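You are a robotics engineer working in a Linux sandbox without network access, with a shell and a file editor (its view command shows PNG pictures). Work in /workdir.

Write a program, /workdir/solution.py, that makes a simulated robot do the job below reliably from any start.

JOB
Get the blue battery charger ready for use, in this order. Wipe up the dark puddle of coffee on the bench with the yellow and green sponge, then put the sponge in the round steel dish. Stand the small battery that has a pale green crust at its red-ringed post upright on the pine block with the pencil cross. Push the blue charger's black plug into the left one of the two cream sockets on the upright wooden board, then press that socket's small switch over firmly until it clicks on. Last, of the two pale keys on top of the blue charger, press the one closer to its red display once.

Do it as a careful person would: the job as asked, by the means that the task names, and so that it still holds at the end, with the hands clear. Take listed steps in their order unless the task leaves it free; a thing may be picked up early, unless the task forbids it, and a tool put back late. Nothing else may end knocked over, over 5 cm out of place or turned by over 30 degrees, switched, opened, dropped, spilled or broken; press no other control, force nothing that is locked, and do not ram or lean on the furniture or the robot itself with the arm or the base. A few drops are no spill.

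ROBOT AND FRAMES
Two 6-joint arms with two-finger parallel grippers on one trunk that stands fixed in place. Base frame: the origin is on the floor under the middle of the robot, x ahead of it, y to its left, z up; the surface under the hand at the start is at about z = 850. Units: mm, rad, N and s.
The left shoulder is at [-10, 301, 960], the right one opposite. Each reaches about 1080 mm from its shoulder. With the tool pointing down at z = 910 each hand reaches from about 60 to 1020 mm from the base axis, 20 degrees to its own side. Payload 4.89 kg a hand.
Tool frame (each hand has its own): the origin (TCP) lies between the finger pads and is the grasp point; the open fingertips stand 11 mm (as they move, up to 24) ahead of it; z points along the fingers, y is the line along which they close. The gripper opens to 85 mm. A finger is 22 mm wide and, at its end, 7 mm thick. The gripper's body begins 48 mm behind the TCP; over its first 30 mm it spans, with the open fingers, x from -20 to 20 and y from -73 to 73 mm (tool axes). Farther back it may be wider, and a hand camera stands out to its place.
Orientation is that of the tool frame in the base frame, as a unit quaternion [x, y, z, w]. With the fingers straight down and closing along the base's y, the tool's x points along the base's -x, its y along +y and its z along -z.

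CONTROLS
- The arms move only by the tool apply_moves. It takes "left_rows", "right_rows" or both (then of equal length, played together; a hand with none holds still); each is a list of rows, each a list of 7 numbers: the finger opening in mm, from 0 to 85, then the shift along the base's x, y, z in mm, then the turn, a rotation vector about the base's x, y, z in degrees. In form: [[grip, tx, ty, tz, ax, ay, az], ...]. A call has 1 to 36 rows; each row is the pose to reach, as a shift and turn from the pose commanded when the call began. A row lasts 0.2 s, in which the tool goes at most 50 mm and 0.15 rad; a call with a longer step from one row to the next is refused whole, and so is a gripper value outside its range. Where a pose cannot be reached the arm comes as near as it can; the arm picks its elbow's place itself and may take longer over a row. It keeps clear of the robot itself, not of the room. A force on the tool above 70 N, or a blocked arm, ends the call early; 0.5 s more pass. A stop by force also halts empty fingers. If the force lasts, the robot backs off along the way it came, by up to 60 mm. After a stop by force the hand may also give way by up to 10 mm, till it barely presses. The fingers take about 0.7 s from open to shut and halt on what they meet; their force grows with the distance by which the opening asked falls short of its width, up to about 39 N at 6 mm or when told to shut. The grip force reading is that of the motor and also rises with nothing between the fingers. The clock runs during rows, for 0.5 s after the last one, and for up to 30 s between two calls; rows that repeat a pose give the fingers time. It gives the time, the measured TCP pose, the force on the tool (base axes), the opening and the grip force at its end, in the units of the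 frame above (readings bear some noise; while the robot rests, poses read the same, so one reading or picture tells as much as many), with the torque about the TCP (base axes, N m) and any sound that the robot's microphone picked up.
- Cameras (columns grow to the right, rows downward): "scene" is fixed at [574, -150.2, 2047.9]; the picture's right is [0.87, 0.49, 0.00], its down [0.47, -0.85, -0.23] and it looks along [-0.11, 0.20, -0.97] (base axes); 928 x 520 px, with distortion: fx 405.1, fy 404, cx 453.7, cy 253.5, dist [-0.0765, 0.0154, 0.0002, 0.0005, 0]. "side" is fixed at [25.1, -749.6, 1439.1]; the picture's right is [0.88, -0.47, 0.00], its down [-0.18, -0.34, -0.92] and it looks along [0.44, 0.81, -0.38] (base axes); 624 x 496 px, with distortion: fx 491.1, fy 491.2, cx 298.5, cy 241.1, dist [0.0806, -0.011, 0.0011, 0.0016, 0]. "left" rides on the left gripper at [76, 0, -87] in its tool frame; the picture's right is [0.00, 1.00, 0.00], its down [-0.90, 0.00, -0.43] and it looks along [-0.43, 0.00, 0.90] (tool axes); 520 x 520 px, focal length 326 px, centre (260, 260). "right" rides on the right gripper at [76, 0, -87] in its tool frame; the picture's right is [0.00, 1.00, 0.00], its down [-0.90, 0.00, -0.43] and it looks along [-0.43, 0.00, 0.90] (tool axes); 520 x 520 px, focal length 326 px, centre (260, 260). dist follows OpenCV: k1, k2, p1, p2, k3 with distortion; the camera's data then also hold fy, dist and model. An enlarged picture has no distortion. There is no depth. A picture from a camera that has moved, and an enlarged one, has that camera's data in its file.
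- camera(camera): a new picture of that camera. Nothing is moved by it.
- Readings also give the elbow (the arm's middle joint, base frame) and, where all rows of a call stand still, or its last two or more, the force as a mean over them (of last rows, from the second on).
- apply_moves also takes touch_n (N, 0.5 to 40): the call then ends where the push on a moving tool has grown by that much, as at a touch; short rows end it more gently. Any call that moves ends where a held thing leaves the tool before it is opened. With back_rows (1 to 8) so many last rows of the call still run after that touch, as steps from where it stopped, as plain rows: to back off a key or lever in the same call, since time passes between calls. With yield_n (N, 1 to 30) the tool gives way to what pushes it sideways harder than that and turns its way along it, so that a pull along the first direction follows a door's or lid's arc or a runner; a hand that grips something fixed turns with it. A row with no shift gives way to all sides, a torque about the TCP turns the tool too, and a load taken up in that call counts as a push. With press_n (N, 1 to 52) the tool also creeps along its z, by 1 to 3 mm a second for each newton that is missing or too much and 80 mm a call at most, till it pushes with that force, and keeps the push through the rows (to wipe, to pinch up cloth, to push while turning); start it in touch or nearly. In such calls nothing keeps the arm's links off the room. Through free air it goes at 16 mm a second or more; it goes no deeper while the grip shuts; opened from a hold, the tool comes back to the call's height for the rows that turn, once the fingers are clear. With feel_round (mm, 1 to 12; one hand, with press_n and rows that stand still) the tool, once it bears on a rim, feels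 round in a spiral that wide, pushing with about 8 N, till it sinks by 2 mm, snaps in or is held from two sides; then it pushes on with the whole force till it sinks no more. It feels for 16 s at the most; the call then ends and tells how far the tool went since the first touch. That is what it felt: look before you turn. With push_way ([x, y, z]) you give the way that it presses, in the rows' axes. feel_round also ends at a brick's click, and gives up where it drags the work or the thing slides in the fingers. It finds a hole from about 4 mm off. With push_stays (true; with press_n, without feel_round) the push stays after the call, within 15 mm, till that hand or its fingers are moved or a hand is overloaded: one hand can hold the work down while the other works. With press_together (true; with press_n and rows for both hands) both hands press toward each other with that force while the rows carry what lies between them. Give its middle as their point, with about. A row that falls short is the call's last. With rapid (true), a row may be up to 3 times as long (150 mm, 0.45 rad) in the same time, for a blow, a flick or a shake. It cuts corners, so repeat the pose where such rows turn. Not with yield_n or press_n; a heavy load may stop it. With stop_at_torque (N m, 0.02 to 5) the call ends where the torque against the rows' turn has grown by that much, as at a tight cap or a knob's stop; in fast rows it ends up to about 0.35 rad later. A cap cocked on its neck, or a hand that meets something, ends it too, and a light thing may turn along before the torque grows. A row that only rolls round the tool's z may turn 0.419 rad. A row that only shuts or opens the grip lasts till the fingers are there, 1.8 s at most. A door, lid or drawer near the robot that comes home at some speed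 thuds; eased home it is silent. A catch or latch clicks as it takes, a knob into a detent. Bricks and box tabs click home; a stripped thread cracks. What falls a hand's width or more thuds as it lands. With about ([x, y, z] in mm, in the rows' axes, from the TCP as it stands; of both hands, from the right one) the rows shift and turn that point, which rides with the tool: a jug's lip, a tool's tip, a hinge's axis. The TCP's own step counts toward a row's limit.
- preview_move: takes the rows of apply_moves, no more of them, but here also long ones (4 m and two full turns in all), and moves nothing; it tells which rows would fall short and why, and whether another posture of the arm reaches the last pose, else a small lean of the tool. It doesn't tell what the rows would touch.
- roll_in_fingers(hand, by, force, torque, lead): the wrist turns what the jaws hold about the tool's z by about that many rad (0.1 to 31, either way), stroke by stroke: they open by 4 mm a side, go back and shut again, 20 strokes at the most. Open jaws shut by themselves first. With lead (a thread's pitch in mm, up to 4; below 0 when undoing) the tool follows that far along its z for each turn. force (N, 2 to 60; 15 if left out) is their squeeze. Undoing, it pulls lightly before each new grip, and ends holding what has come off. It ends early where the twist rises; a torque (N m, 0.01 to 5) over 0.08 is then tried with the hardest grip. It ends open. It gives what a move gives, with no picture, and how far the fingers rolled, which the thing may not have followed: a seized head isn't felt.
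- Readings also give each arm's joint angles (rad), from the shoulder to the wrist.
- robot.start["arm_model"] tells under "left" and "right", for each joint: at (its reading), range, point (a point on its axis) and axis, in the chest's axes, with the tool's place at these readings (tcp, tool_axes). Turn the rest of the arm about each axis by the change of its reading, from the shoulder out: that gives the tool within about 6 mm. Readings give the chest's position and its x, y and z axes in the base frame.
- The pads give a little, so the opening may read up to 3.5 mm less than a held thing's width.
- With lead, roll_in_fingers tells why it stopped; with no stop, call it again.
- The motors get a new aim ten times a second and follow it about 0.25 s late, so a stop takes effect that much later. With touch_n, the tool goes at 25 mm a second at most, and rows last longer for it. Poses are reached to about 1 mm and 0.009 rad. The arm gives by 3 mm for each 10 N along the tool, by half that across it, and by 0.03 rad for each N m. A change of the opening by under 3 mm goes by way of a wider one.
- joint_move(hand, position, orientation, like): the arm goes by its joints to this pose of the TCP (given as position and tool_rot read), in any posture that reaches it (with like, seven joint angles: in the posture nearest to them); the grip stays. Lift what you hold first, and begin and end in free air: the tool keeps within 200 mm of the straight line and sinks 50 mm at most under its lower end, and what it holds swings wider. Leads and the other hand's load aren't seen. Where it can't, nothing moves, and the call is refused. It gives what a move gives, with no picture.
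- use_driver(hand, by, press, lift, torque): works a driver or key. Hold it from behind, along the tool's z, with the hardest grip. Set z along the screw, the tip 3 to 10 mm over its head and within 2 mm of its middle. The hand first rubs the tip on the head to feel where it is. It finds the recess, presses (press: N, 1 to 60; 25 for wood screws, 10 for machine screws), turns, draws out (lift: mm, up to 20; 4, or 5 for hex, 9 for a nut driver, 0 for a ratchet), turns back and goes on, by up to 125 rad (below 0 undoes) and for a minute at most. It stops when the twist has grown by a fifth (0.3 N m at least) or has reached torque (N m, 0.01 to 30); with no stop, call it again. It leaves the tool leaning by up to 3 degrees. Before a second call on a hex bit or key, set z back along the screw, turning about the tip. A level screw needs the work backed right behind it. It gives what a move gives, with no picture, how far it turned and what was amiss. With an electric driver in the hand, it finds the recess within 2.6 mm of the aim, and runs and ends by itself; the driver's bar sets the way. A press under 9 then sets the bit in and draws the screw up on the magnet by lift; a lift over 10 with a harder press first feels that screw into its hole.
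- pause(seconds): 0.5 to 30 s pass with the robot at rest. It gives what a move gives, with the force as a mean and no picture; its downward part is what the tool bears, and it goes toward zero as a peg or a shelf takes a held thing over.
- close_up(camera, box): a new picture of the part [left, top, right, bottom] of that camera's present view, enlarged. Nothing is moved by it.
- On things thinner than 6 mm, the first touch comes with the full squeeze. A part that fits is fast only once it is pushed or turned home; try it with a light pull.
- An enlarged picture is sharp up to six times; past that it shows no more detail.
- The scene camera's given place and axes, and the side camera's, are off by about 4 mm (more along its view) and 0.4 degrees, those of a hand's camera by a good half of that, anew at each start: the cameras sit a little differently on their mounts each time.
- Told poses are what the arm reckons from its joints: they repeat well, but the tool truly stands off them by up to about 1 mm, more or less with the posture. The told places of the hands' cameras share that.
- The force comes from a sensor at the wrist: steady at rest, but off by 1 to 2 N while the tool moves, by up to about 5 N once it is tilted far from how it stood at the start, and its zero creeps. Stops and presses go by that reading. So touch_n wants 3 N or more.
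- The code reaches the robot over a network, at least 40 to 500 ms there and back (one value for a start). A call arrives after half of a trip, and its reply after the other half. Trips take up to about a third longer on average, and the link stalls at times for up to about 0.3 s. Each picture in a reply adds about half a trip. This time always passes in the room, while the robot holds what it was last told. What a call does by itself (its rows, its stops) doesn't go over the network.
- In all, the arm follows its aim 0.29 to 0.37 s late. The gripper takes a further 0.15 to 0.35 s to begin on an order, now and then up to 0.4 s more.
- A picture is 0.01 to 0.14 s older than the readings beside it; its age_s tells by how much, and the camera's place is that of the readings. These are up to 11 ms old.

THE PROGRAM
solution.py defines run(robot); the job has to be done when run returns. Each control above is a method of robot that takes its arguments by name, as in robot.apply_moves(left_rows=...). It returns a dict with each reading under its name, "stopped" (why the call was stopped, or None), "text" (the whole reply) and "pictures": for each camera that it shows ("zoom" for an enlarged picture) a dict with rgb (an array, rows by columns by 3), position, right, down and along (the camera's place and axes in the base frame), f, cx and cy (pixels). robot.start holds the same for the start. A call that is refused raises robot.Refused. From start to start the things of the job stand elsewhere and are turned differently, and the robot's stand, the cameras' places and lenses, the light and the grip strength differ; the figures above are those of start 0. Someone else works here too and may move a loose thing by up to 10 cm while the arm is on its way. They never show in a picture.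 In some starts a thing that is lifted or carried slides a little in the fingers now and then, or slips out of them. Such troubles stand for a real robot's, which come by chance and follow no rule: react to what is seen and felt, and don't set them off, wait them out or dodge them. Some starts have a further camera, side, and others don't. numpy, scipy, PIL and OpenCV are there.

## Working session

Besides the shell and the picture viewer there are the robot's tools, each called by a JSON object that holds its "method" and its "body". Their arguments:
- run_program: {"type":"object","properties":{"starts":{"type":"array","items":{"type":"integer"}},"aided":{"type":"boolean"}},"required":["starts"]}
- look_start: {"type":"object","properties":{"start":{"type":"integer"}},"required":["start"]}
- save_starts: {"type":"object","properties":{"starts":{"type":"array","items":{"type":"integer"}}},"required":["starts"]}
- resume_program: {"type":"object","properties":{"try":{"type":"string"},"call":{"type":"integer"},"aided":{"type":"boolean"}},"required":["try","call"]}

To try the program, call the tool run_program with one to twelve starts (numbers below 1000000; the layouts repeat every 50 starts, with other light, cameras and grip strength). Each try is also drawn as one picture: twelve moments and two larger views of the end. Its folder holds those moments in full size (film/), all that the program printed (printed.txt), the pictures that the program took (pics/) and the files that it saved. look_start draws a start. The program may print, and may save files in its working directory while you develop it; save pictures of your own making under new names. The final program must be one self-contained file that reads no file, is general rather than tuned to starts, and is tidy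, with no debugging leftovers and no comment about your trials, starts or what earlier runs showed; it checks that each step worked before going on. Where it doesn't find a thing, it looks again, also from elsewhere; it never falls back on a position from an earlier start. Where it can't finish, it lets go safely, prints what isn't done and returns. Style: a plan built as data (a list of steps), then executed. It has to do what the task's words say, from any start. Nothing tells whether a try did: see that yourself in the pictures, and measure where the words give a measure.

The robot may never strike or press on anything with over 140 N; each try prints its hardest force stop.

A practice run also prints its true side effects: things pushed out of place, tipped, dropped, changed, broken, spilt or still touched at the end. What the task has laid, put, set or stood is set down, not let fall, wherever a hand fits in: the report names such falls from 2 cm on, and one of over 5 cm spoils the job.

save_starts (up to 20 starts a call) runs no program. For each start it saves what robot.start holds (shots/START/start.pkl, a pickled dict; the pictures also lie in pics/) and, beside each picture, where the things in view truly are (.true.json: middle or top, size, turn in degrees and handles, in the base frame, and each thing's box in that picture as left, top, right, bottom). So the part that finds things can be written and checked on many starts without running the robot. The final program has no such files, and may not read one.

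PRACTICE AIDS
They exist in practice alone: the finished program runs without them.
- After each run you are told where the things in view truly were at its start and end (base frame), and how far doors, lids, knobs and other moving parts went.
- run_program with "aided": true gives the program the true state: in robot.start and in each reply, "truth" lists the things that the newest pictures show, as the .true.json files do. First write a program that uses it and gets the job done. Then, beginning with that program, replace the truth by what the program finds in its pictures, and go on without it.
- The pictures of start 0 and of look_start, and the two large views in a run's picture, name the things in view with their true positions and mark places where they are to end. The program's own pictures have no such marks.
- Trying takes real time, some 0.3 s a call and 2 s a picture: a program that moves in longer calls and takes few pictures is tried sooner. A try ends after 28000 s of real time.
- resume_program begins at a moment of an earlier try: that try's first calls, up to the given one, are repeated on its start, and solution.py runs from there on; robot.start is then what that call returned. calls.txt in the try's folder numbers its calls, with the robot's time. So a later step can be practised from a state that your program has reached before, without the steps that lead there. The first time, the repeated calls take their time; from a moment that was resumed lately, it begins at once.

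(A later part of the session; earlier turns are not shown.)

```bash
cd /workdir; cat build.sh; wc -l src/*; cat src/a_core*
```

```text
#!/bin/bash
# usage: build.sh [extra dev files]
cd /workdir; cat src/[a-z]_*.py "$@" > solution.py; python3 -m py_compile solution.py && wc -l solution.py
  237 src/a_core.py
  220 src/b_view.py
  217 src/c_find.py
  154 src/d_plug.py
   96 src/e_fixed.py
  166 src/f_room.py
  262 src/g_job.py
  203 src/h_steps.py
  314 src/i_power.py
   37 src/z_run.py
 1906 total
import math

import cv2
import numpy as np
from scipy import ndimage
from scipy.optimize import least_squares
from scipy.spatial.transform import Rotation

HANDS = ("left", "right")
OTHER = {"left": "right", "right": "left"}
UP = np.array([0.0, 0.0, 1.0])
DOWN = np.diag([-1.0, 1.0, -1.0])            # tool with its fingers straight down
CAMERA_AT = np.array([76.0, 0.0, -87.0])     # hand camera, tool frame
CAMERA_AXES = np.array([[0.0, 1.0, 0.0], [-0.9027, 0.0, -0.4302], [-0.4302, 0.0, 0.9027]])
CAMERA_F, CAMERA_PX = 325.8, 520
OPEN = 85.0


class Trouble(Exception):
    """A step did not work out and should be tried afresh."""


# ---------------------------------------------------------------- geometry

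def vec(*values):
    return np.array(values, float)


def unit(v):
    return v / max(np.linalg.norm(v), 1e-9)


def turn(axis, degrees):
    """Rotation matrix about "x", "y" or "z"."""
    c, s = math.cos(math.radians(degrees)), math.sin(math.radians(degrees))
    return np.array({"x": [[1, 0, 0], [0, c, -s], [0, s, c]],
                     "y": [[c, 0, s], [0, 1, 0], [-s, 0, c]],
                     "z": [[c, -s, 0], [s, c, 0], [0, 0, 1]]}[axis], float)


def wrap(degrees, period=360.0):
    return (degrees + period / 2) % period - period / 2


def heading(v):
    return math.degrees(math.atan2(v[1], v[0]))


def angle_between(a, b):
    return math.degrees(math.acos(np.clip(unit(a) @ unit(b), -1, 1)))


def ring(radius, count=48):
    angles = np.arange(count) * 2 * np.pi / count
    return radius * np.stack([np.cos(angles), np.sin(angles)], 1)


def corners(low, high):
    return np.array([[x, y, z] for x in (low[0], high[0]) for y in (low[1], high[1]) for z in (low[2], high[2])], float)


class Pose:
    """A frame: origin p (mm) and axes R."""

    def __init__(self, p=(0, 0, 0), R=None):
        self.p = np.array(p, float)
        self.R = np.eye(3) if R is None else np.array(R, float)

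    def __matmul__(self, other):
        return Pose(self.p + self.R @ other.p, self.R @ other.R)

    def __call__(self, points):
        return np.asarray(points, float) @ self.R.T + self.p

    def inv(self):
        return Pose(-self.R.T @ self.p, self.R.T)

    def shifted(self, by):
        return Pose(self.p + by, self.R)

    def backed(self, mm):
        """The pose drawn back along its own z."""
        return self.shifted(-mm * self.R[:, 2])

    def nudged(self, delta):
        """The pose shifted (mm) and turned (rad) about its origin, in outer axes."""
        return Pose(self.p + delta[:3], Rotation.from_rotvec(delta[3:6]).as_matrix() @ self.R)

    def angle_to(self, other):
        return math.degrees(math.acos(np.clip((np.trace(self.R.T @ other.R) - 1) / 2, -1, 1)))


def tip_reach(opening):
    """How far the fingertips stand ahead of the TCP at an opening."""
    return float(np.interp(opening, [0, 20, 40, 60, 75, 85], [24.0, 23.8, 22.2, 18.8, 14.7, 11.0]))


# ---------------------------------------------------------------- the arms

class Arm:
    """Closed-form kinematics of one arm in its elbow-up posture."""

    def __init__(self, start, hand):
        model = start["arm_model"][hand]
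        point = np.array(model["point"]) + start["chest position"]
        tcp = np.array(model["tcp"]) + start["chest position"]
        across = np.array(model["axis"][1])
        self.side = 1.0 if hand == "right" else -1.0
        self.base = point[0]
        self.limits = np.degrees(np.delete(model["range"], 2, axis=0))
        self.upper = np.linalg.norm(np.cross(point[3] - point[1], across))
        self.fore = np.linalg.norm(np.cross(point[4] - point[3], across))
        self.offset = (point[5] - point[0]) @ across
        self.wrist = (tcp - point[5]) @ (-self.side * np.array(model["axis"][5]))
        self.hand = (tcp - point[5]) @ np.array(model["tool_axes"])[2]

    def solve(self, pose):
        """Joint angles (degrees) and joint places for a tool pose; None if out of reach."""
        hub = pose.p - self.hand * pose.R[:, 2]
        radial = np.hypot(*(hub - self.base)[:2])
        if radial < abs(self.offset) + 20:
            return None
        swing = heading(hub - self.base) - math.degrees(math.asin(self.offset / radial))
        plane = turn("z", swing)
        m = plane.T @ pose.R @ DOWN
        pitch = math.degrees(math.atan2(m[0, 2], m[2, 2]))
        roll = -math.degrees(math.asin(np.clip(m[1, 2], -1, 1)))
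        twist = math.degrees(math.atan2(m[1, 0], m[1, 1]))
        bend = hub - self.wrist * (plane @ turn("y", pitch))[:, 0]
        ahead, _, above = plane.T @ (bend - self.base)
        span = math.hypot(ahead, above)
        cosine = (span ** 2 - self.upper ** 2 - self.fore ** 2) / (2 * self.upper * self.fore)
        if abs(cosine) > 1:
            return None
        elbow = math.acos(cosine)
        lift = math.atan2(ahead, above) - math.atan2(self.fore * math.sin(elbow), self.upper + self.fore * cosine)
        joints = vec(self.side * swing, math.degrees(lift), math.degrees(elbow), math.degrees(lift + elbow) - pitch,
                     90 - self.side * roll, -self.side * twist)
        knee = self.base + plane @ vec(self.upper * math.sin(lift), 0, self.upper * math.cos(lift))
        return {"joints": joints, "yaw": swing + twist, "elbow": knee, "hub": hub, "bend": bend,
                "forearm_end": bend - self.offset * plane[:, 1], "inward": self.side * plane[:, 1]}

    def reaches(self, pose, margin=4.0):
        """The solution if the pose is comfortably within the joints' ranges."""
        s = self.solve(pose)
        if s is None or abs(s["joints"][4] - 90) > 68 or s["joints"][2] < 15:
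            return None
        inside = (s["joints"] > self.limits[:, 0] + margin) & (s["joints"] < self.limits[:, 1] - margin)
        return s if inside.all() else None

    def between(self, a, b):
        """Function from 0..1 to the poses of a straight move that turns the way the wrist allows."""
        parts = []
        for pose in (a, b):
            m = pose.R @ DOWN
            yaw = math.degrees(math.atan2(m[1, 0] - m[0, 1], m[0, 0] + m[1, 1]))
            s = self.solve(pose)
            if s is not None:
                yaw = s["yaw"] + wrap(yaw - s["yaw"])
            parts.append(np.r_[pose.p, yaw, Rotation.from_matrix(m @ turn("z", -yaw)).as_rotvec()])
        if a.angle_to(b) < 8:
            parts[1][3] = parts[0][3] + wrap(parts[1][3] - parts[0][3])

        def at(t):
            x = parts[0] + t * (parts[1] - parts[0])
            return Pose(x[:3], Rotation.from_rotvec(x[4:]).as_matrix() @ turn("z", x[3]) @ DOWN)
        return at


class Rig:
    """The robot's controls, with the latest readings."""

    def __init__(self, robot):
        self.robot = robot
        self.now = robot.start
        self.arms = {hand: Arm(robot.start, hand) for hand in HANDS}
        self.grip = {hand: OPEN for hand in HANDS}
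        self.camera_error = {hand: np.zeros(3) for hand in HANDS}

    def call(self, name, **arguments):
        reply = getattr(self.robot, name)(**arguments)
        if "left_position" in reply:
            self.now = reply
        return reply

    def pose(self, hand):
        return Pose(self.now[hand + "_position"], Rotation.from_quat(self.now[hand + "_tool_rot"]).as_matrix())

    def opening(self, hand):
        return self.now[hand + "_opening"]

    def force(self, hand):
        return np.array(self.now[hand + "_contact_force"], float)

    def rows(self, hand, poses):
        here = self.pose(hand)
        return [[float(self.grip[hand]), *map(float, pose.p - here.p),
                 *map(float, Rotation.from_matrix(pose.R @ here.R.T).as_rotvec(degrees=True))] for pose in poses]

    def steps(self, hand, targets, mm, degrees):
        """Poses, one for each row, along straight moves through the targets."""
        poses, here = [], self.pose(hand)
        for target in targets:
            at = self.arms[hand].between(here, target)
            swept = sum(at(t / 8).angle_to(at((t + 1) / 8)) for t in range(8))
            count = max(1, math.ceil(np.linalg.norm(target.p - here.p) / mm), math.ceil(swept / degrees))
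            marks = np.arange(1, count + 1) / count
            if count > 2:
                marks = np.r_[0.4 / count, marks[:-1], 1 - 0.3 / count, 1]
            poses += [at(t) for t in marks]
            here = target
        return poses

    def play(self, hand, poses, **options):
        """Plays the poses as rows; returns why that was stopped, or None."""
        for first in range(0, len(poses), 36):
            stopped = self.call("apply_moves", **{hand + "_rows": self.rows(hand, poses[first:first + 36])}, **options)["stopped"]
            if stopped:
                return stopped
        return None

    def move(self, hand, *targets, mm=40.0, degrees=7.0):
        """A move through free air."""
        stopped = self.play(hand, self.steps(hand, targets, mm, degrees) + [targets[-1]])
        if stopped:
            raise Trouble(f"the {hand} hand was stopped on its way: {stopped}")
        if np.linalg.norm(self.pose(hand).p - targets[-1].p) > 12 or self.pose(hand).angle_to(targets[-1]) > 4:
            raise Trouble(f"the {hand} hand fell short of its aim")

    def feel(self, hand, target, newtons, mm=4.0):
        """A slow move that ends at a touch; tells whether there was one."""
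        return self.play(hand, self.steps(hand, [target], mm, 2.0), touch_n=newtons) is not None

    def set_grip(self, hand, opening):
        self.grip[hand] = float(np.clip(opening, 0, OPEN))
        self.play(hand, [self.pose(hand)] * 3)
        return self.opening(hand)
```

```bash
cd /workdir; cat src/b_view* src/c_find*
```

```text
# ---------------------------------------------------------------- pictures

PAD_RIM, PAD_TIP, PAD_HEEL = (1.3, 6.6), 7.5, -29.8


class View:
    """A picture together with its camera."""

    FINGERS = np.array([[0, 400], [25, 380], [48, 335], [76, 296], [158, 296], [160, 400], [132, 456],
                        [388, 456], [360, 400], [362, 296], [444, 296], [472, 335], [495, 380], [520, 400],
                        [520, 520], [0, 520]], float)

    def __init__(self, picture, mount_error=None):
        self.rgb = picture["rgb"]
        self.at = np.array(picture["position"], float)
        self.axes = np.array([picture["right"], picture["down"], picture["along"]], float)
        self.f = vec(picture["f"], picture.get("fy") or picture["f"])
        self.centre = vec(picture["cx"], picture["cy"]) - 0.5
        self.dist = np.array(picture["dist"] if picture.get("dist") is not None else [0.0] * 5, float)
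        self.clear = np.ones(self.rgb.shape[:2], np.uint8)
        if mount_error is not None:
            self.at += (CAMERA_AXES @ mount_error) @ self.axes
            outline = (self.FINGERS - CAMERA_PX / 2) / CAMERA_F * self.f + self.centre
            cv2.fillPoly(self.clear, [np.round(outline).astype(np.int32)], 0)

    def project(self, points):
        local = (np.asarray(points, float) - self.at) @ self.axes.T
        xy = local[..., :2] / np.maximum(local[..., 2:], 1.0)
        if self.dist.any():
            r2 = np.minimum((xy ** 2).sum(-1, keepdims=True), 4.0)
            xy = xy * (1 + self.dist[0] * r2 + self.dist[1] * r2 ** 2)
        return xy * self.f + self.centre

    def rays(self, pixels):
        xy = seen = (np.asarray(pixels, float) - self.centre) / self.f
        for _ in range(8 if self.dist.any() else 0):
            r2 = (xy ** 2).sum(-1, keepdims=True)
            xy = seen / (1 + self.dist[0] * r2 + self.dist[1] * r2 ** 2)
        rays = xy @ self.axes[:2] + self.axes[2]
        return rays / np.linalg.norm(rays, axis=-1, keepdims=True)

    def on_plane(self, pixels, point, normal=UP):
        rays = self.rays(pixels)
        return self.at + rays * (((point - self.at) @ normal) / (rays @ normal))[..., None]

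    def scale(self, point):
        """Pixels per mm at a point."""
        return self.f[0] / max((point - self.at) @ self.axes[2], 1.0)

    def hide(self, solid):
        """Marks what a convex solid covers as not seen."""
        cv2.fillConvexPoly(self.clear, cv2.convexHull(np.clip(self.project(solid), -1e4, 1e4).astype(np.int32)), 0)

    def hide_balls(self, balls):
        for ball in balls[(balls[:, :3] - self.at) @ self.axes[2] > balls[:, 3]]:
            column, row = np.clip(self.project(ball[:3]), -1e4, 1e4).astype(int).tolist()
            cv2.circle(self.clear, (column, row), int(ball[3] * self.scale(ball[:3])), 0, -1)

    def sees(self, points):
        return sample(self.clear, self.project(points), cv2.INTER_NEAREST) > 0


def sample(image, pixels, method=cv2.INTER_LINEAR):
    """The image's values at an array of (column, row) places; zero outside."""
    flat = np.asarray(pixels, np.float32).reshape(-1, 2)
    width = 1024
    padded = np.zeros((-(-len(flat) // width) * width, 2), np.float32)
    padded[:len(flat)] = np.clip(flat, -1e4, 1e4)
    values = cv2.remap(image, padded.reshape(-1, width, 2), None, method)
    return values.reshape((-1,) + image.shape[2:])[:len(flat)].reshape(np.shape(pixels)[:-1] + image.shape[2:])


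class Chart:
    """What a view shows on a plane, to scale: rows run along the frame's x, columns along its y."""

    def __init__(self, view, frame, half, mm):
        self.frame, self.mm = frame, mm
        self.half = np.broadcast_to(np.array(half, float), 2)
        shape = (2 * self.half / mm).astype(int) + 1
        self.points = self.place(np.stack(np.meshgrid(np.arange(shape[1]), np.arange(shape[0])), -1))
        pixels = view.project(self.points)
        blur = 0.4 * mm * view.scale(frame.p)
        source = cv2.GaussianBlur(view.rgb, (0, 0), blur) if blur > 0.5 else view.rgb
        self.rgb = sample(source, pixels).astype(np.float32)
        self.seen = ndimage.binary_erosion(sample(view.clear, pixels, cv2.INTER_NEAREST) > 0, border_value=1)
        self.wood = wood_colour(self.rgb)
        self.tint = self.rgb / self.wood

    def place(self, pixels):
        xy = np.asarray(pixels, float)[..., ::-1] * self.mm - self.half
        return self.frame(np.concatenate([xy, np.zeros_like(xy[..., :1])], -1))

    def pixel(self, points):
        return ((self.frame.inv()(points)[..., :2] + self.half) / self.mm)[..., ::-1]


def camera_pose(target, azimuth, slant, distance):
    """Tool pose whose camera looks at the target, heading along azimuth, slant degrees off straight down."""
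    R = turn("z", azimuth) @ turn("y", 25.5 - slant) @ DOWN
    return Pose(target - R @ (CAMERA_AT + distance * CAMERA_AXES[2]), R)


def picture(rig, camera):
    return View(rig.call("camera", camera=camera)["pictures"][camera], rig.camera_error.get(camera))


def close_picture(rig, hand, point, radius):
    """An enlarged picture of what lies within a radius of a point."""
    local = CAMERA_AXES @ (rig.pose(hand).inv()(point) - CAMERA_AT)
    side = int(np.clip(2 * CAMERA_F * radius / max(local[2], 1.0), 86, CAMERA_PX))
    corner = np.clip(CAMERA_PX / 2 + CAMERA_F * local[:2] / max(local[2], 1.0) - side / 2, 0, CAMERA_PX - side)
    left, top = int(corner[0]), int(corner[1])
    reply = rig.call("close_up", camera=hand, box=[left, top, left + side, top + side])
    return View(reply["pictures"]["zoom"], rig.camera_error[hand])


def edge_offsets(tones, pixels, normals, reach, signs):
    """For each point, how far along its normal (pixels) the clearest edge lies, and how clear it is.

    A sign of 1 asks for an edge that is brighter outside, -1 for one that is darker, 0 for either."""
    steps = np.arange(-reach - 1, reach + 1.01, 0.5)
    sideways = normals[:, ::-1] * [1, -1]
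    line = pixels[:, None] + steps[None, :, None] * normals[:, None]
    profile = sum(sample(tones, line + s * sideways[:, None], cv2.INTER_LINEAR) for s in (-1.5, 0, 1.5)) / 3
    slope = (profile[:, 4:] - profile[:, :-4]).reshape(len(pixels), len(steps) - 4, -1)
    steps = steps[2:-2]
    size = np.linalg.norm(slope, axis=2) / math.sqrt(slope.shape[2])
    size = np.where(signs[:, None] * slope[..., :2].sum(2) < 0, 0, size)
    best = np.clip((np.sqrt(size) * np.exp(-0.5 * (steps / (0.9 * reach)) ** 2)).argmax(1), 1, len(steps) - 2)
    before, peak, after = (size[np.arange(len(pixels)), best + d] for d in (-1, 0, 1))
    refine = np.clip(0.5 * (before - after) / np.minimum(before - 2 * peak + after, -1e-6), -1, 1)
    return steps[best] + 0.5 * refine, peak


def log_tones(view, blur=1.0):
    return cv2.GaussianBlur(np.log(view.rgb.astype(np.float32) + 25), (0, 0), blur)


def disc(radius):
    size = 2 * max(int(round(radius)), 1) + 1
    return cv2.getStructuringElement(cv2.MORPH_ELLIPSE, (size, size))


def fill_glints(mask, largest):
    holes, count = ndimage.label(~mask)
    return mask | (np.bincount(holes.ravel(), minlength=count + 1) < largest)[holes]


def wood_colour(rgb):
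    """The typical colour of the brown pixels."""
    pixels = rgb.reshape(-1, 3).astype(np.float32)[::7]
    brown = pixels[(pixels[:, 0] > 1.4 * pixels[:, 2] + 6) & (pixels[:, 1] > 0.45 * pixels[:, 0])]
    return np.median(brown, 0) if len(brown) > 50 else vec(120, 78, 42)


def blackness(rgb, wood):
    """Where a picture shows something black or dark grey rather than the wood, whose colour is given."""
    red, blue = rgb[..., 0] / wood[0], rgb[..., 2] / wood[2]
    return (red < 0.25 + 0.38 * blue) & (red < 0.95) & (blue < 2.2 * red + 1.0)


def snap(view, outline, values, reaches, spread, tolerance=1.2):
    """Adjusts values till the outline lies on the picture's edges; also gives the share of it that does.

    outline(values) gives points, outward directions and edge signs; spread is how far each value may stray."""
    tones, first, spread = log_tones(view, 0.8), np.array(values, float), np.array(spread, float)
    values, share = first, 0.0
    for reach in reaches:
        points, outward, signs = outline(values)
        pixels, seen = view.project(points), view.sees(points)
        if seen.sum() < 8:
            return values, 0.0
        along = view.project(points + 0.1 * outward[1]) - pixels
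        normals = along[:, ::-1] * [1, -1] / np.linalg.norm(along, axis=1, keepdims=True)
        normals *= np.sign(((view.project(points + 0.1 * outward[0]) - pixels) * normals).sum(1, keepdims=True))
        rows = np.stack([((view.project(outline(values + 0.01 * d)[0]) - pixels) * normals).sum(1) / 0.01
                         for d in np.eye(len(values))], 1)
        gaps, clarity = edge_offsets(tones, pixels, normals, reach, signs)
        weights, noise, step = seen * np.clip(clarity / 0.1, 0, 1), max(0.2 * reach, 0.5), np.zeros(len(values))
        for width in (3.0, 1.5, 1.0, 1.0):
            w = weights / (1 + ((gaps - rows @ step) / (width * noise)) ** 2) / noise ** 2
            step = np.linalg.solve((rows.T * w) @ rows + np.diag(spread ** -2.0),
                                   (rows.T * w) @ gaps + (first - values) / spread ** 2)
        values = values + step
        share = float((weights * (np.abs(gaps - rows @ step) < tolerance)).sum() / seen.sum())
    return values, share


def edge_points(segments, spacing):
    """Points, (outward, along) directions and signs for segments given as (start, end, outward, sign)."""
    points, outward, along, signs = [], [], [], []
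    for start, end, out, sign in segments:
        start, end = np.array(start, float), np.array(end, float)
        for t in np.linspace(0, 1, max(2, int(np.linalg.norm(end - start) / spacing) + 1)):
            points.append(start + t * (end - start)), outward.append(out), along.append(unit(end - start))
            signs.append(sign)
    return np.array(points), np.array([outward, along], float), np.array(signs, float)


def mount_error(picture_data, opening):
    """How far a hand camera sits from its told place (tool axes), judged by the pale rims of the open pads."""
    view = View({**picture_data, "position": CAMERA_AT, "right": CAMERA_AXES[0], "down": CAMERA_AXES[1],
                 "along": CAMERA_AXES[2]})
    segments = []
    for side in (-1, 1):
        inner, outer = side * (opening / 2 + PAD_RIM[0]), side * (opening / 2 + PAD_RIM[1])
        segments += [((11, inner, 4), (11, inner, -24), (0, -side, 0), -1),
                     ((11, outer, -6), (11, outer, -22), (0, side, 0), -1),
                     ((11, inner + side, PAD_TIP), (11, outer - side, PAD_TIP), (0, 0, 1), 0),
                     ((11, inner - side, PAD_HEEL), (11, outer - 3.5 * side, PAD_HEEL), (0, 0, -1), -1)]
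    points, ways, signs = edge_points(segments, 0.7)
    span = np.arange(-9, 9.1, 0.6)
    errors = np.stack(np.meshgrid(span, span, span), -1).reshape(-1, 1, 3)
    tones = log_tones(view, 1.2).mean(2)
    pale, dark = (sample(tones, view.project((points + d * ways[0])[::3] - errors)) for d in (-1.2, 1.2))
    contrast = np.where(signs[::3] == 0, np.abs(pale - dark), pale - dark)
    rough = errors[np.clip(contrast, -0.3, 0.4).sum(1).argmax(), 0]
    return snap(view, lambda error: (points - error, ways, signs), rough, (3, 2, 2), [5, 5, 5])


# ---------------------------------------------------------------- finding things on the bench

BENCH = 850.0
BENCH_AREA = (vec(450, 60, BENCH), (280, 700))      # middle and half sizes of the part within reach
SPONGE_SIZE, BLOCK_SIZE, BATTERY_SIZE = vec(90, 60, 31), vec(200, 90, 35), vec(151, 65, 94)
DISH_RADIUS, DISH_HEIGHT, DISH_FLOOR = 74.0, 42.0, 14.0


def ramp(values, low, high):
    return np.clip((values - low) / (high - low), 0, 1)


def flat_pose(point, yaw):
    return Pose(point, turn("z", yaw))


def chart_at(view, height, area):
    middle, half = area
    return Chart(view, Pose([middle[0], middle[1], height]), half, 2.5 if np.max(half) > 250 else 1.6)


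def shape_scores(chart, likeness, depth, band):
    """How well a shape fits at each place: alike within, unlike around. depth: mm inside its outline, as a kernel."""
    score, shown = 0, 1
    for part, wanted in (((depth > 1) & (depth < 2 * band), likeness), ((depth < -2) & (depth > -band), 1 - likeness)):
        kernel = part.astype(np.float32) / part.sum()
        seen, hits = (cv2.filter2D(image.astype(np.float32), -1, kernel, borderType=cv2.BORDER_CONSTANT)
                      for image in (chart.seen, wanted * chart.seen))
        score, shown = score + hits / np.maximum(seen, 0.05), np.minimum(shown, seen)
    return (score - 1) * ramp(shown, 0.05, 0.4) * (0.9 + 0.1 * shown)


def kernel_grid(chart, radius):
    span = np.arange(-int(radius / chart.mm), int(radius / chart.mm) + 1) * chart.mm
    return np.meshgrid(span, span, indexing="ij")


def best_rectangle(chart, likeness, size, allowed=True, band=12.0):
    """The pose and score of the rectangle that best covers what is alike."""
    x, y = kernel_grid(chart, np.hypot(*size[:2]) / 2 + band)
    best = (-1.0, None)
    for yaw in range(0, 180, 4):
        c, s = turn("z", yaw)[:2, 0]
        depth = np.minimum(size[0] / 2 - np.abs(c * x + s * y), size[1] / 2 - np.abs(c * y - s * x))
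        scores = shape_scores(chart, likeness, depth, band) * allowed
        at = np.unravel_index(scores.argmax(), scores.shape)
        if scores[at] > best[0]:
            best = (float(scores[at]), flat_pose(chart.points[at], yaw))
    return best


def snap_box(view, top, size, sign, silhouette):
    """Refines the pose of a box's top face on its edges; with silhouette, a side in view counts by its foot."""
    eye, segments = top.inv()(view.at), []
    for axis in (0, 1):
        for side in (-1, 1):
            out, along = side * np.eye(3)[axis], np.eye(3)[1 - axis]
            middle = out * size[axis] / 2
            if silhouette and (eye - middle) @ out > 0:
                middle = middle - UP * size[2]
            half = along * (size[1 - axis] / 2 - 9)
            segments.append((middle - half, middle + half, out, sign))
    points, ways, signs = edge_points(segments, 3.0)

    def outline(values):
        pose = flat_pose([values[0], values[1], top.p[2]], values[2])
        return pose(points), ways @ pose.R.T, signs
    reach = max(4.0, 6 * view.scale(top.p))
    values, share = snap(view, outline, [*top.p[:2], heading(top.R[:, 0])], (reach, 0.6 * reach, 3, 2), [8, 8, 8])
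    return flat_pose([values[0], values[1], top.p[2]], values[2]), share


def blobs(chart, mask, thinnest, sizes):
    """The patches of a mask, without its thin parts, whose areas (square mm) lie within the sizes."""
    labels, count = ndimage.label(cv2.morphologyEx((mask & chart.seen).astype(np.uint8), cv2.MORPH_OPEN,
                                                   disc(thinnest / 2 / chart.mm)))
    areas = np.bincount(labels.ravel(), minlength=count + 1) * chart.mm ** 2
    return [labels == label for label in range(1, count + 1) if sizes[0] < areas[label] < sizes[1]]


def greenness(chart):
    return ramp(chart.tint[..., 1] / (chart.tint[..., 0] + 0.02), 1.7, 2.1) * (chart.rgb[..., 1] > 1.1 * chart.rgb[..., 2])


def find_sponge(view, area, floor=BENCH):
    """Like the other finders: (score, pose of the top face), or None."""
    chart = chart_at(view, floor + SPONGE_SIZE[2], area)
    red, green, blue = np.moveaxis(chart.tint + 0.02, -1, 0)
    yellowness = ramp(green / red, 1.25, 1.4) * ramp(green / blue, 0.95, 1.15) * ramp(green, 1.2, 1.6)
    for likeness in (greenness(chart), yellowness):
        score, top = best_rectangle(chart, likeness, SPONGE_SIZE, band=10.0)
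        if score > 0.62:
            return score, snap_box(view, top, SPONGE_SIZE - [1, 1, 0], 0, False)[0]
    return None


def find_block(view, area):
    chart = chart_at(view, BENCH + BLOCK_SIZE[2], area)
    red, green, blue = np.moveaxis(chart.tint + 0.02, -1, 0)
    around = cv2.blur(np.clip(green, 0.5, 1.4) * chart.seen, (121, 121)) / (cv2.blur(chart.seen * 1.0, (121, 121)) + 1e-3)
    likeness = (ramp(green / (0.6 * around + 0.4), 1.05, 1.45) * ramp(green / red, 1.02, 1.12)
                * ramp(blue / red, 2.3, 1.9) * ramp(green / red, 1.7, 1.5))
    score, top = best_rectangle(chart, likeness, BLOCK_SIZE, band=16.0)
    if score < 0.4:
        return None
    top, share = snap_box(view, top, BLOCK_SIZE, 0, True)
    return (score, top) if share > 0.55 else None


def find_battery(view, area, floor=BENCH):
    """The black battery with a pale green crust beside a red ring."""
    chart = chart_at(view, floor + BATTERY_SIZE[2], area)
    red, green, blue = np.moveaxis(chart.tint + 0.02, -1, 0)
    black = blackness(chart.rgb, chart.wood)
    ringed = ndimage.distance_transform_edt(~((red > 1.7 * green) & (red > 0.7))) * chart.mm < 30
    pale = (green > 1.15) & (green > 1.3 * red) & (blue > 1.6 * red) & chart.seen
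    pale = cv2.morphologyEx(pale.astype(np.uint8), cv2.MORPH_OPEN, disc(4 / chart.mm))
    labels, count = ndimage.label(pale)
    best = None
    for label in range(1, count + 1):
        blob = labels == label
        away = ndimage.distance_transform_edt(~blob) * chart.mm
        greenish = (chart.rgb[..., 1] > chart.rgb[..., 2] * 1.06) & (green > 1.45 * red) & blob
        if not (450 < blob.sum() * chart.mm ** 2 < 2200 and greenish.sum() * chart.mm ** 2 > 120
                and ringed[blob].mean() > 0.3 and black[(away > 3) & (away < 11)].mean() > 0.4):
            continue
        offset = np.linalg.norm(chart.points - chart.points[blob].mean(0), axis=-1)
        likeness = fill_glints(black | (away < 5) | ((red > 1.7 * green) & (away < 30)), 900 / chart.mm ** 2)
        score, top = best_rectangle(chart, likeness * 1.0, BATTERY_SIZE, (offset > 18) & (offset < 52), band=10.0)
        if score > 0.4 and (best is None or score > best[0]):
            best = (score, snap_box(view, top, BATTERY_SIZE, 1, True)[0])
    return best


def fit_rim(view, near):
    """The dish's rim, by its edge alone, within a finger's width of a point: (share seen, pose), or None."""
    out = np.c_[ring(1.0, 120), np.zeros(120)]
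    ways = np.array([out, np.cross(UP, out)])
    tones, span = log_tones(view), np.arange(-16, 17, 1.5)
    places = near + np.stack(np.meshgrid(span, span, [0]), -1).reshape(-1, 1, 3)
    inner, outer = (sample(tones, view.project(places + radius * out)) for radius in (DISH_RADIUS - 1, DISH_RADIUS + 3))
    contrast = np.minimum(np.abs(inner - outer).mean(-1), 0.4) * view.sees(places + DISH_RADIUS * out)
    rough = places[contrast.sum(1).argmax(), 0]
    reach = max(4.0, 2.5 * view.scale(rough))
    values, share = snap(view, lambda v: (vec(*v, rough[2]) + DISH_RADIUS * out, ways, np.zeros(120)),
                         rough[:2], (reach, 0.7 * reach), [5, 5], max(1.2, 0.9 * view.scale(rough)))
    return (share, Pose([*values, rough[2]])) if share > 0.45 else None


def find_dish(view, area):
    chart = chart_at(view, BENCH + DISH_HEIGHT, area)
    red, green, blue = np.moveaxis(chart.tint + 0.02, -1, 0)
    steel = np.maximum(ramp(blue / red, 1.2, 1.65) * ramp(blue, 0.7, 1.1), greenness(chart))
    x, y = kernel_grid(chart, DISH_RADIUS + 24)
    scores = shape_scores(chart, steel, DISH_RADIUS - np.hypot(x, y), 24.0)
    at = np.unravel_index(scores.argmax(), scores.shape)
    rim = fit_rim(view, chart.points[at]) if scores[at] > 0.4 else None
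    return rim and (float(scores[at]), rim[1])


def wetness(chart):
    """Where the bench shows the deep red-brown of coffee."""
    red, green, blue = np.moveaxis(cv2.GaussianBlur(chart.tint.astype(np.float32), (0, 0), 1.0 / chart.mm) + 0.02, -1, 0)
    return (blue < 0.6 * red) & (green < 0.84 * red) & (green > 0.42 * red) & (green < 0.8) & (red > 0.3) & chart.seen


def beads(chart):
    """Where small drops of coffee show: much darker and redder than the bench just around them."""
    rgb = cv2.GaussianBlur(chart.rgb, (0, 0), 0.7 / chart.mm)
    around = cv2.medianBlur(rgb.astype(np.uint8), 2 * int(16 / chart.mm) + 1)
    red, green, blue = np.moveaxis((rgb + 2) / (around + 2.0), -1, 0)
    on_wood = (np.abs(np.log(around[..., 1] / chart.wood[1] + 0.01)) < 0.6) & (around[..., 0] > 1.2 * around[..., 1])
    return (green < 0.66) & (blue < 0.76 * red) & (green < 0.92 * red) & (red > 0.35) & on_wood & chart.seen


def find_puddle(view, area):
    """(score, pose at its middle, its points), or None."""
    chart = chart_at(view, BENCH, area)
    wet = wetness(chart).astype(np.uint8)
    cores = cv2.morphologyEx(wet, cv2.MORPH_OPEN, disc(7 / chart.mm))
    labels, count = ndimage.label(cv2.morphologyEx(cores, cv2.MORPH_CLOSE, disc(10 / chart.mm)))
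    best = None
    for label in range(1, count + 1):
        blob = labels == label
        away = ndimage.distance_transform_edt(~blob) * chart.mm
        size = blob.sum() * chart.mm ** 2
        around = (away > 4) & (away < 14) & chart.seen
        if not 1200 < size < 20000 or not around.any():
            continue
        blue = chart.tint[..., 2]
        score = (1 - np.median(blue[blob]) / np.median(blue[around])) * min(1.0, size / 3500)
        if score > 0.25 and (best is None or score > best[0]):
            points = chart.points[blob | ((away < 8) & (wet > 0))]
            best = (float(score), Pose((points.min(0) + points.max(0)) / 2), points)
    return best


def find_plugs(view, area, height=BENCH + 26):
    """Places of round black things of the plug's size that lie free, as (score, point), the likeliest first."""
    chart = chart_at(view, height, area)
    black = fill_glints(blackness(chart.rgb, chart.wood), 200 / chart.mm ** 2)
    x, y = kernel_grid(chart, 38)
    radius = np.hypot(x, y)
    scores = shape_scores(chart, black * 1.0, np.where(radius < 20, 17 - radius, np.minimum(0, 22 - radius)), 11.0)
    peaks = (scores == ndimage.maximum_filter(scores, int(40 / chart.mm))) & (scores > 0.45) & chart.seen
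    return sorted(zip(scores[peaks].tolist(), chart.points[peaks]), key=lambda found: -found[0])


def stray_things(view, point, half):
    """Points of the leads, and of small pale things, that lie round a point on the bench."""
    chart = Chart(view, Pose([*point[:2], BENCH + 10]), half, 1.5)
    red, green, _ = np.moveaxis(chart.tint + 0.02, -1, 0)
    leads = blobs(chart, blackness(chart.rgb, chart.wood), 2, (90, 1e6))
    bits = blobs(chart, (green > 1.6) & (red > 1.3), 15, (250, 1200))
    return [np.vstack([chart.points[blob][::5] for blob in found] + [np.full((1, 3), 9e3)]) for found in (leads, bits)]
```

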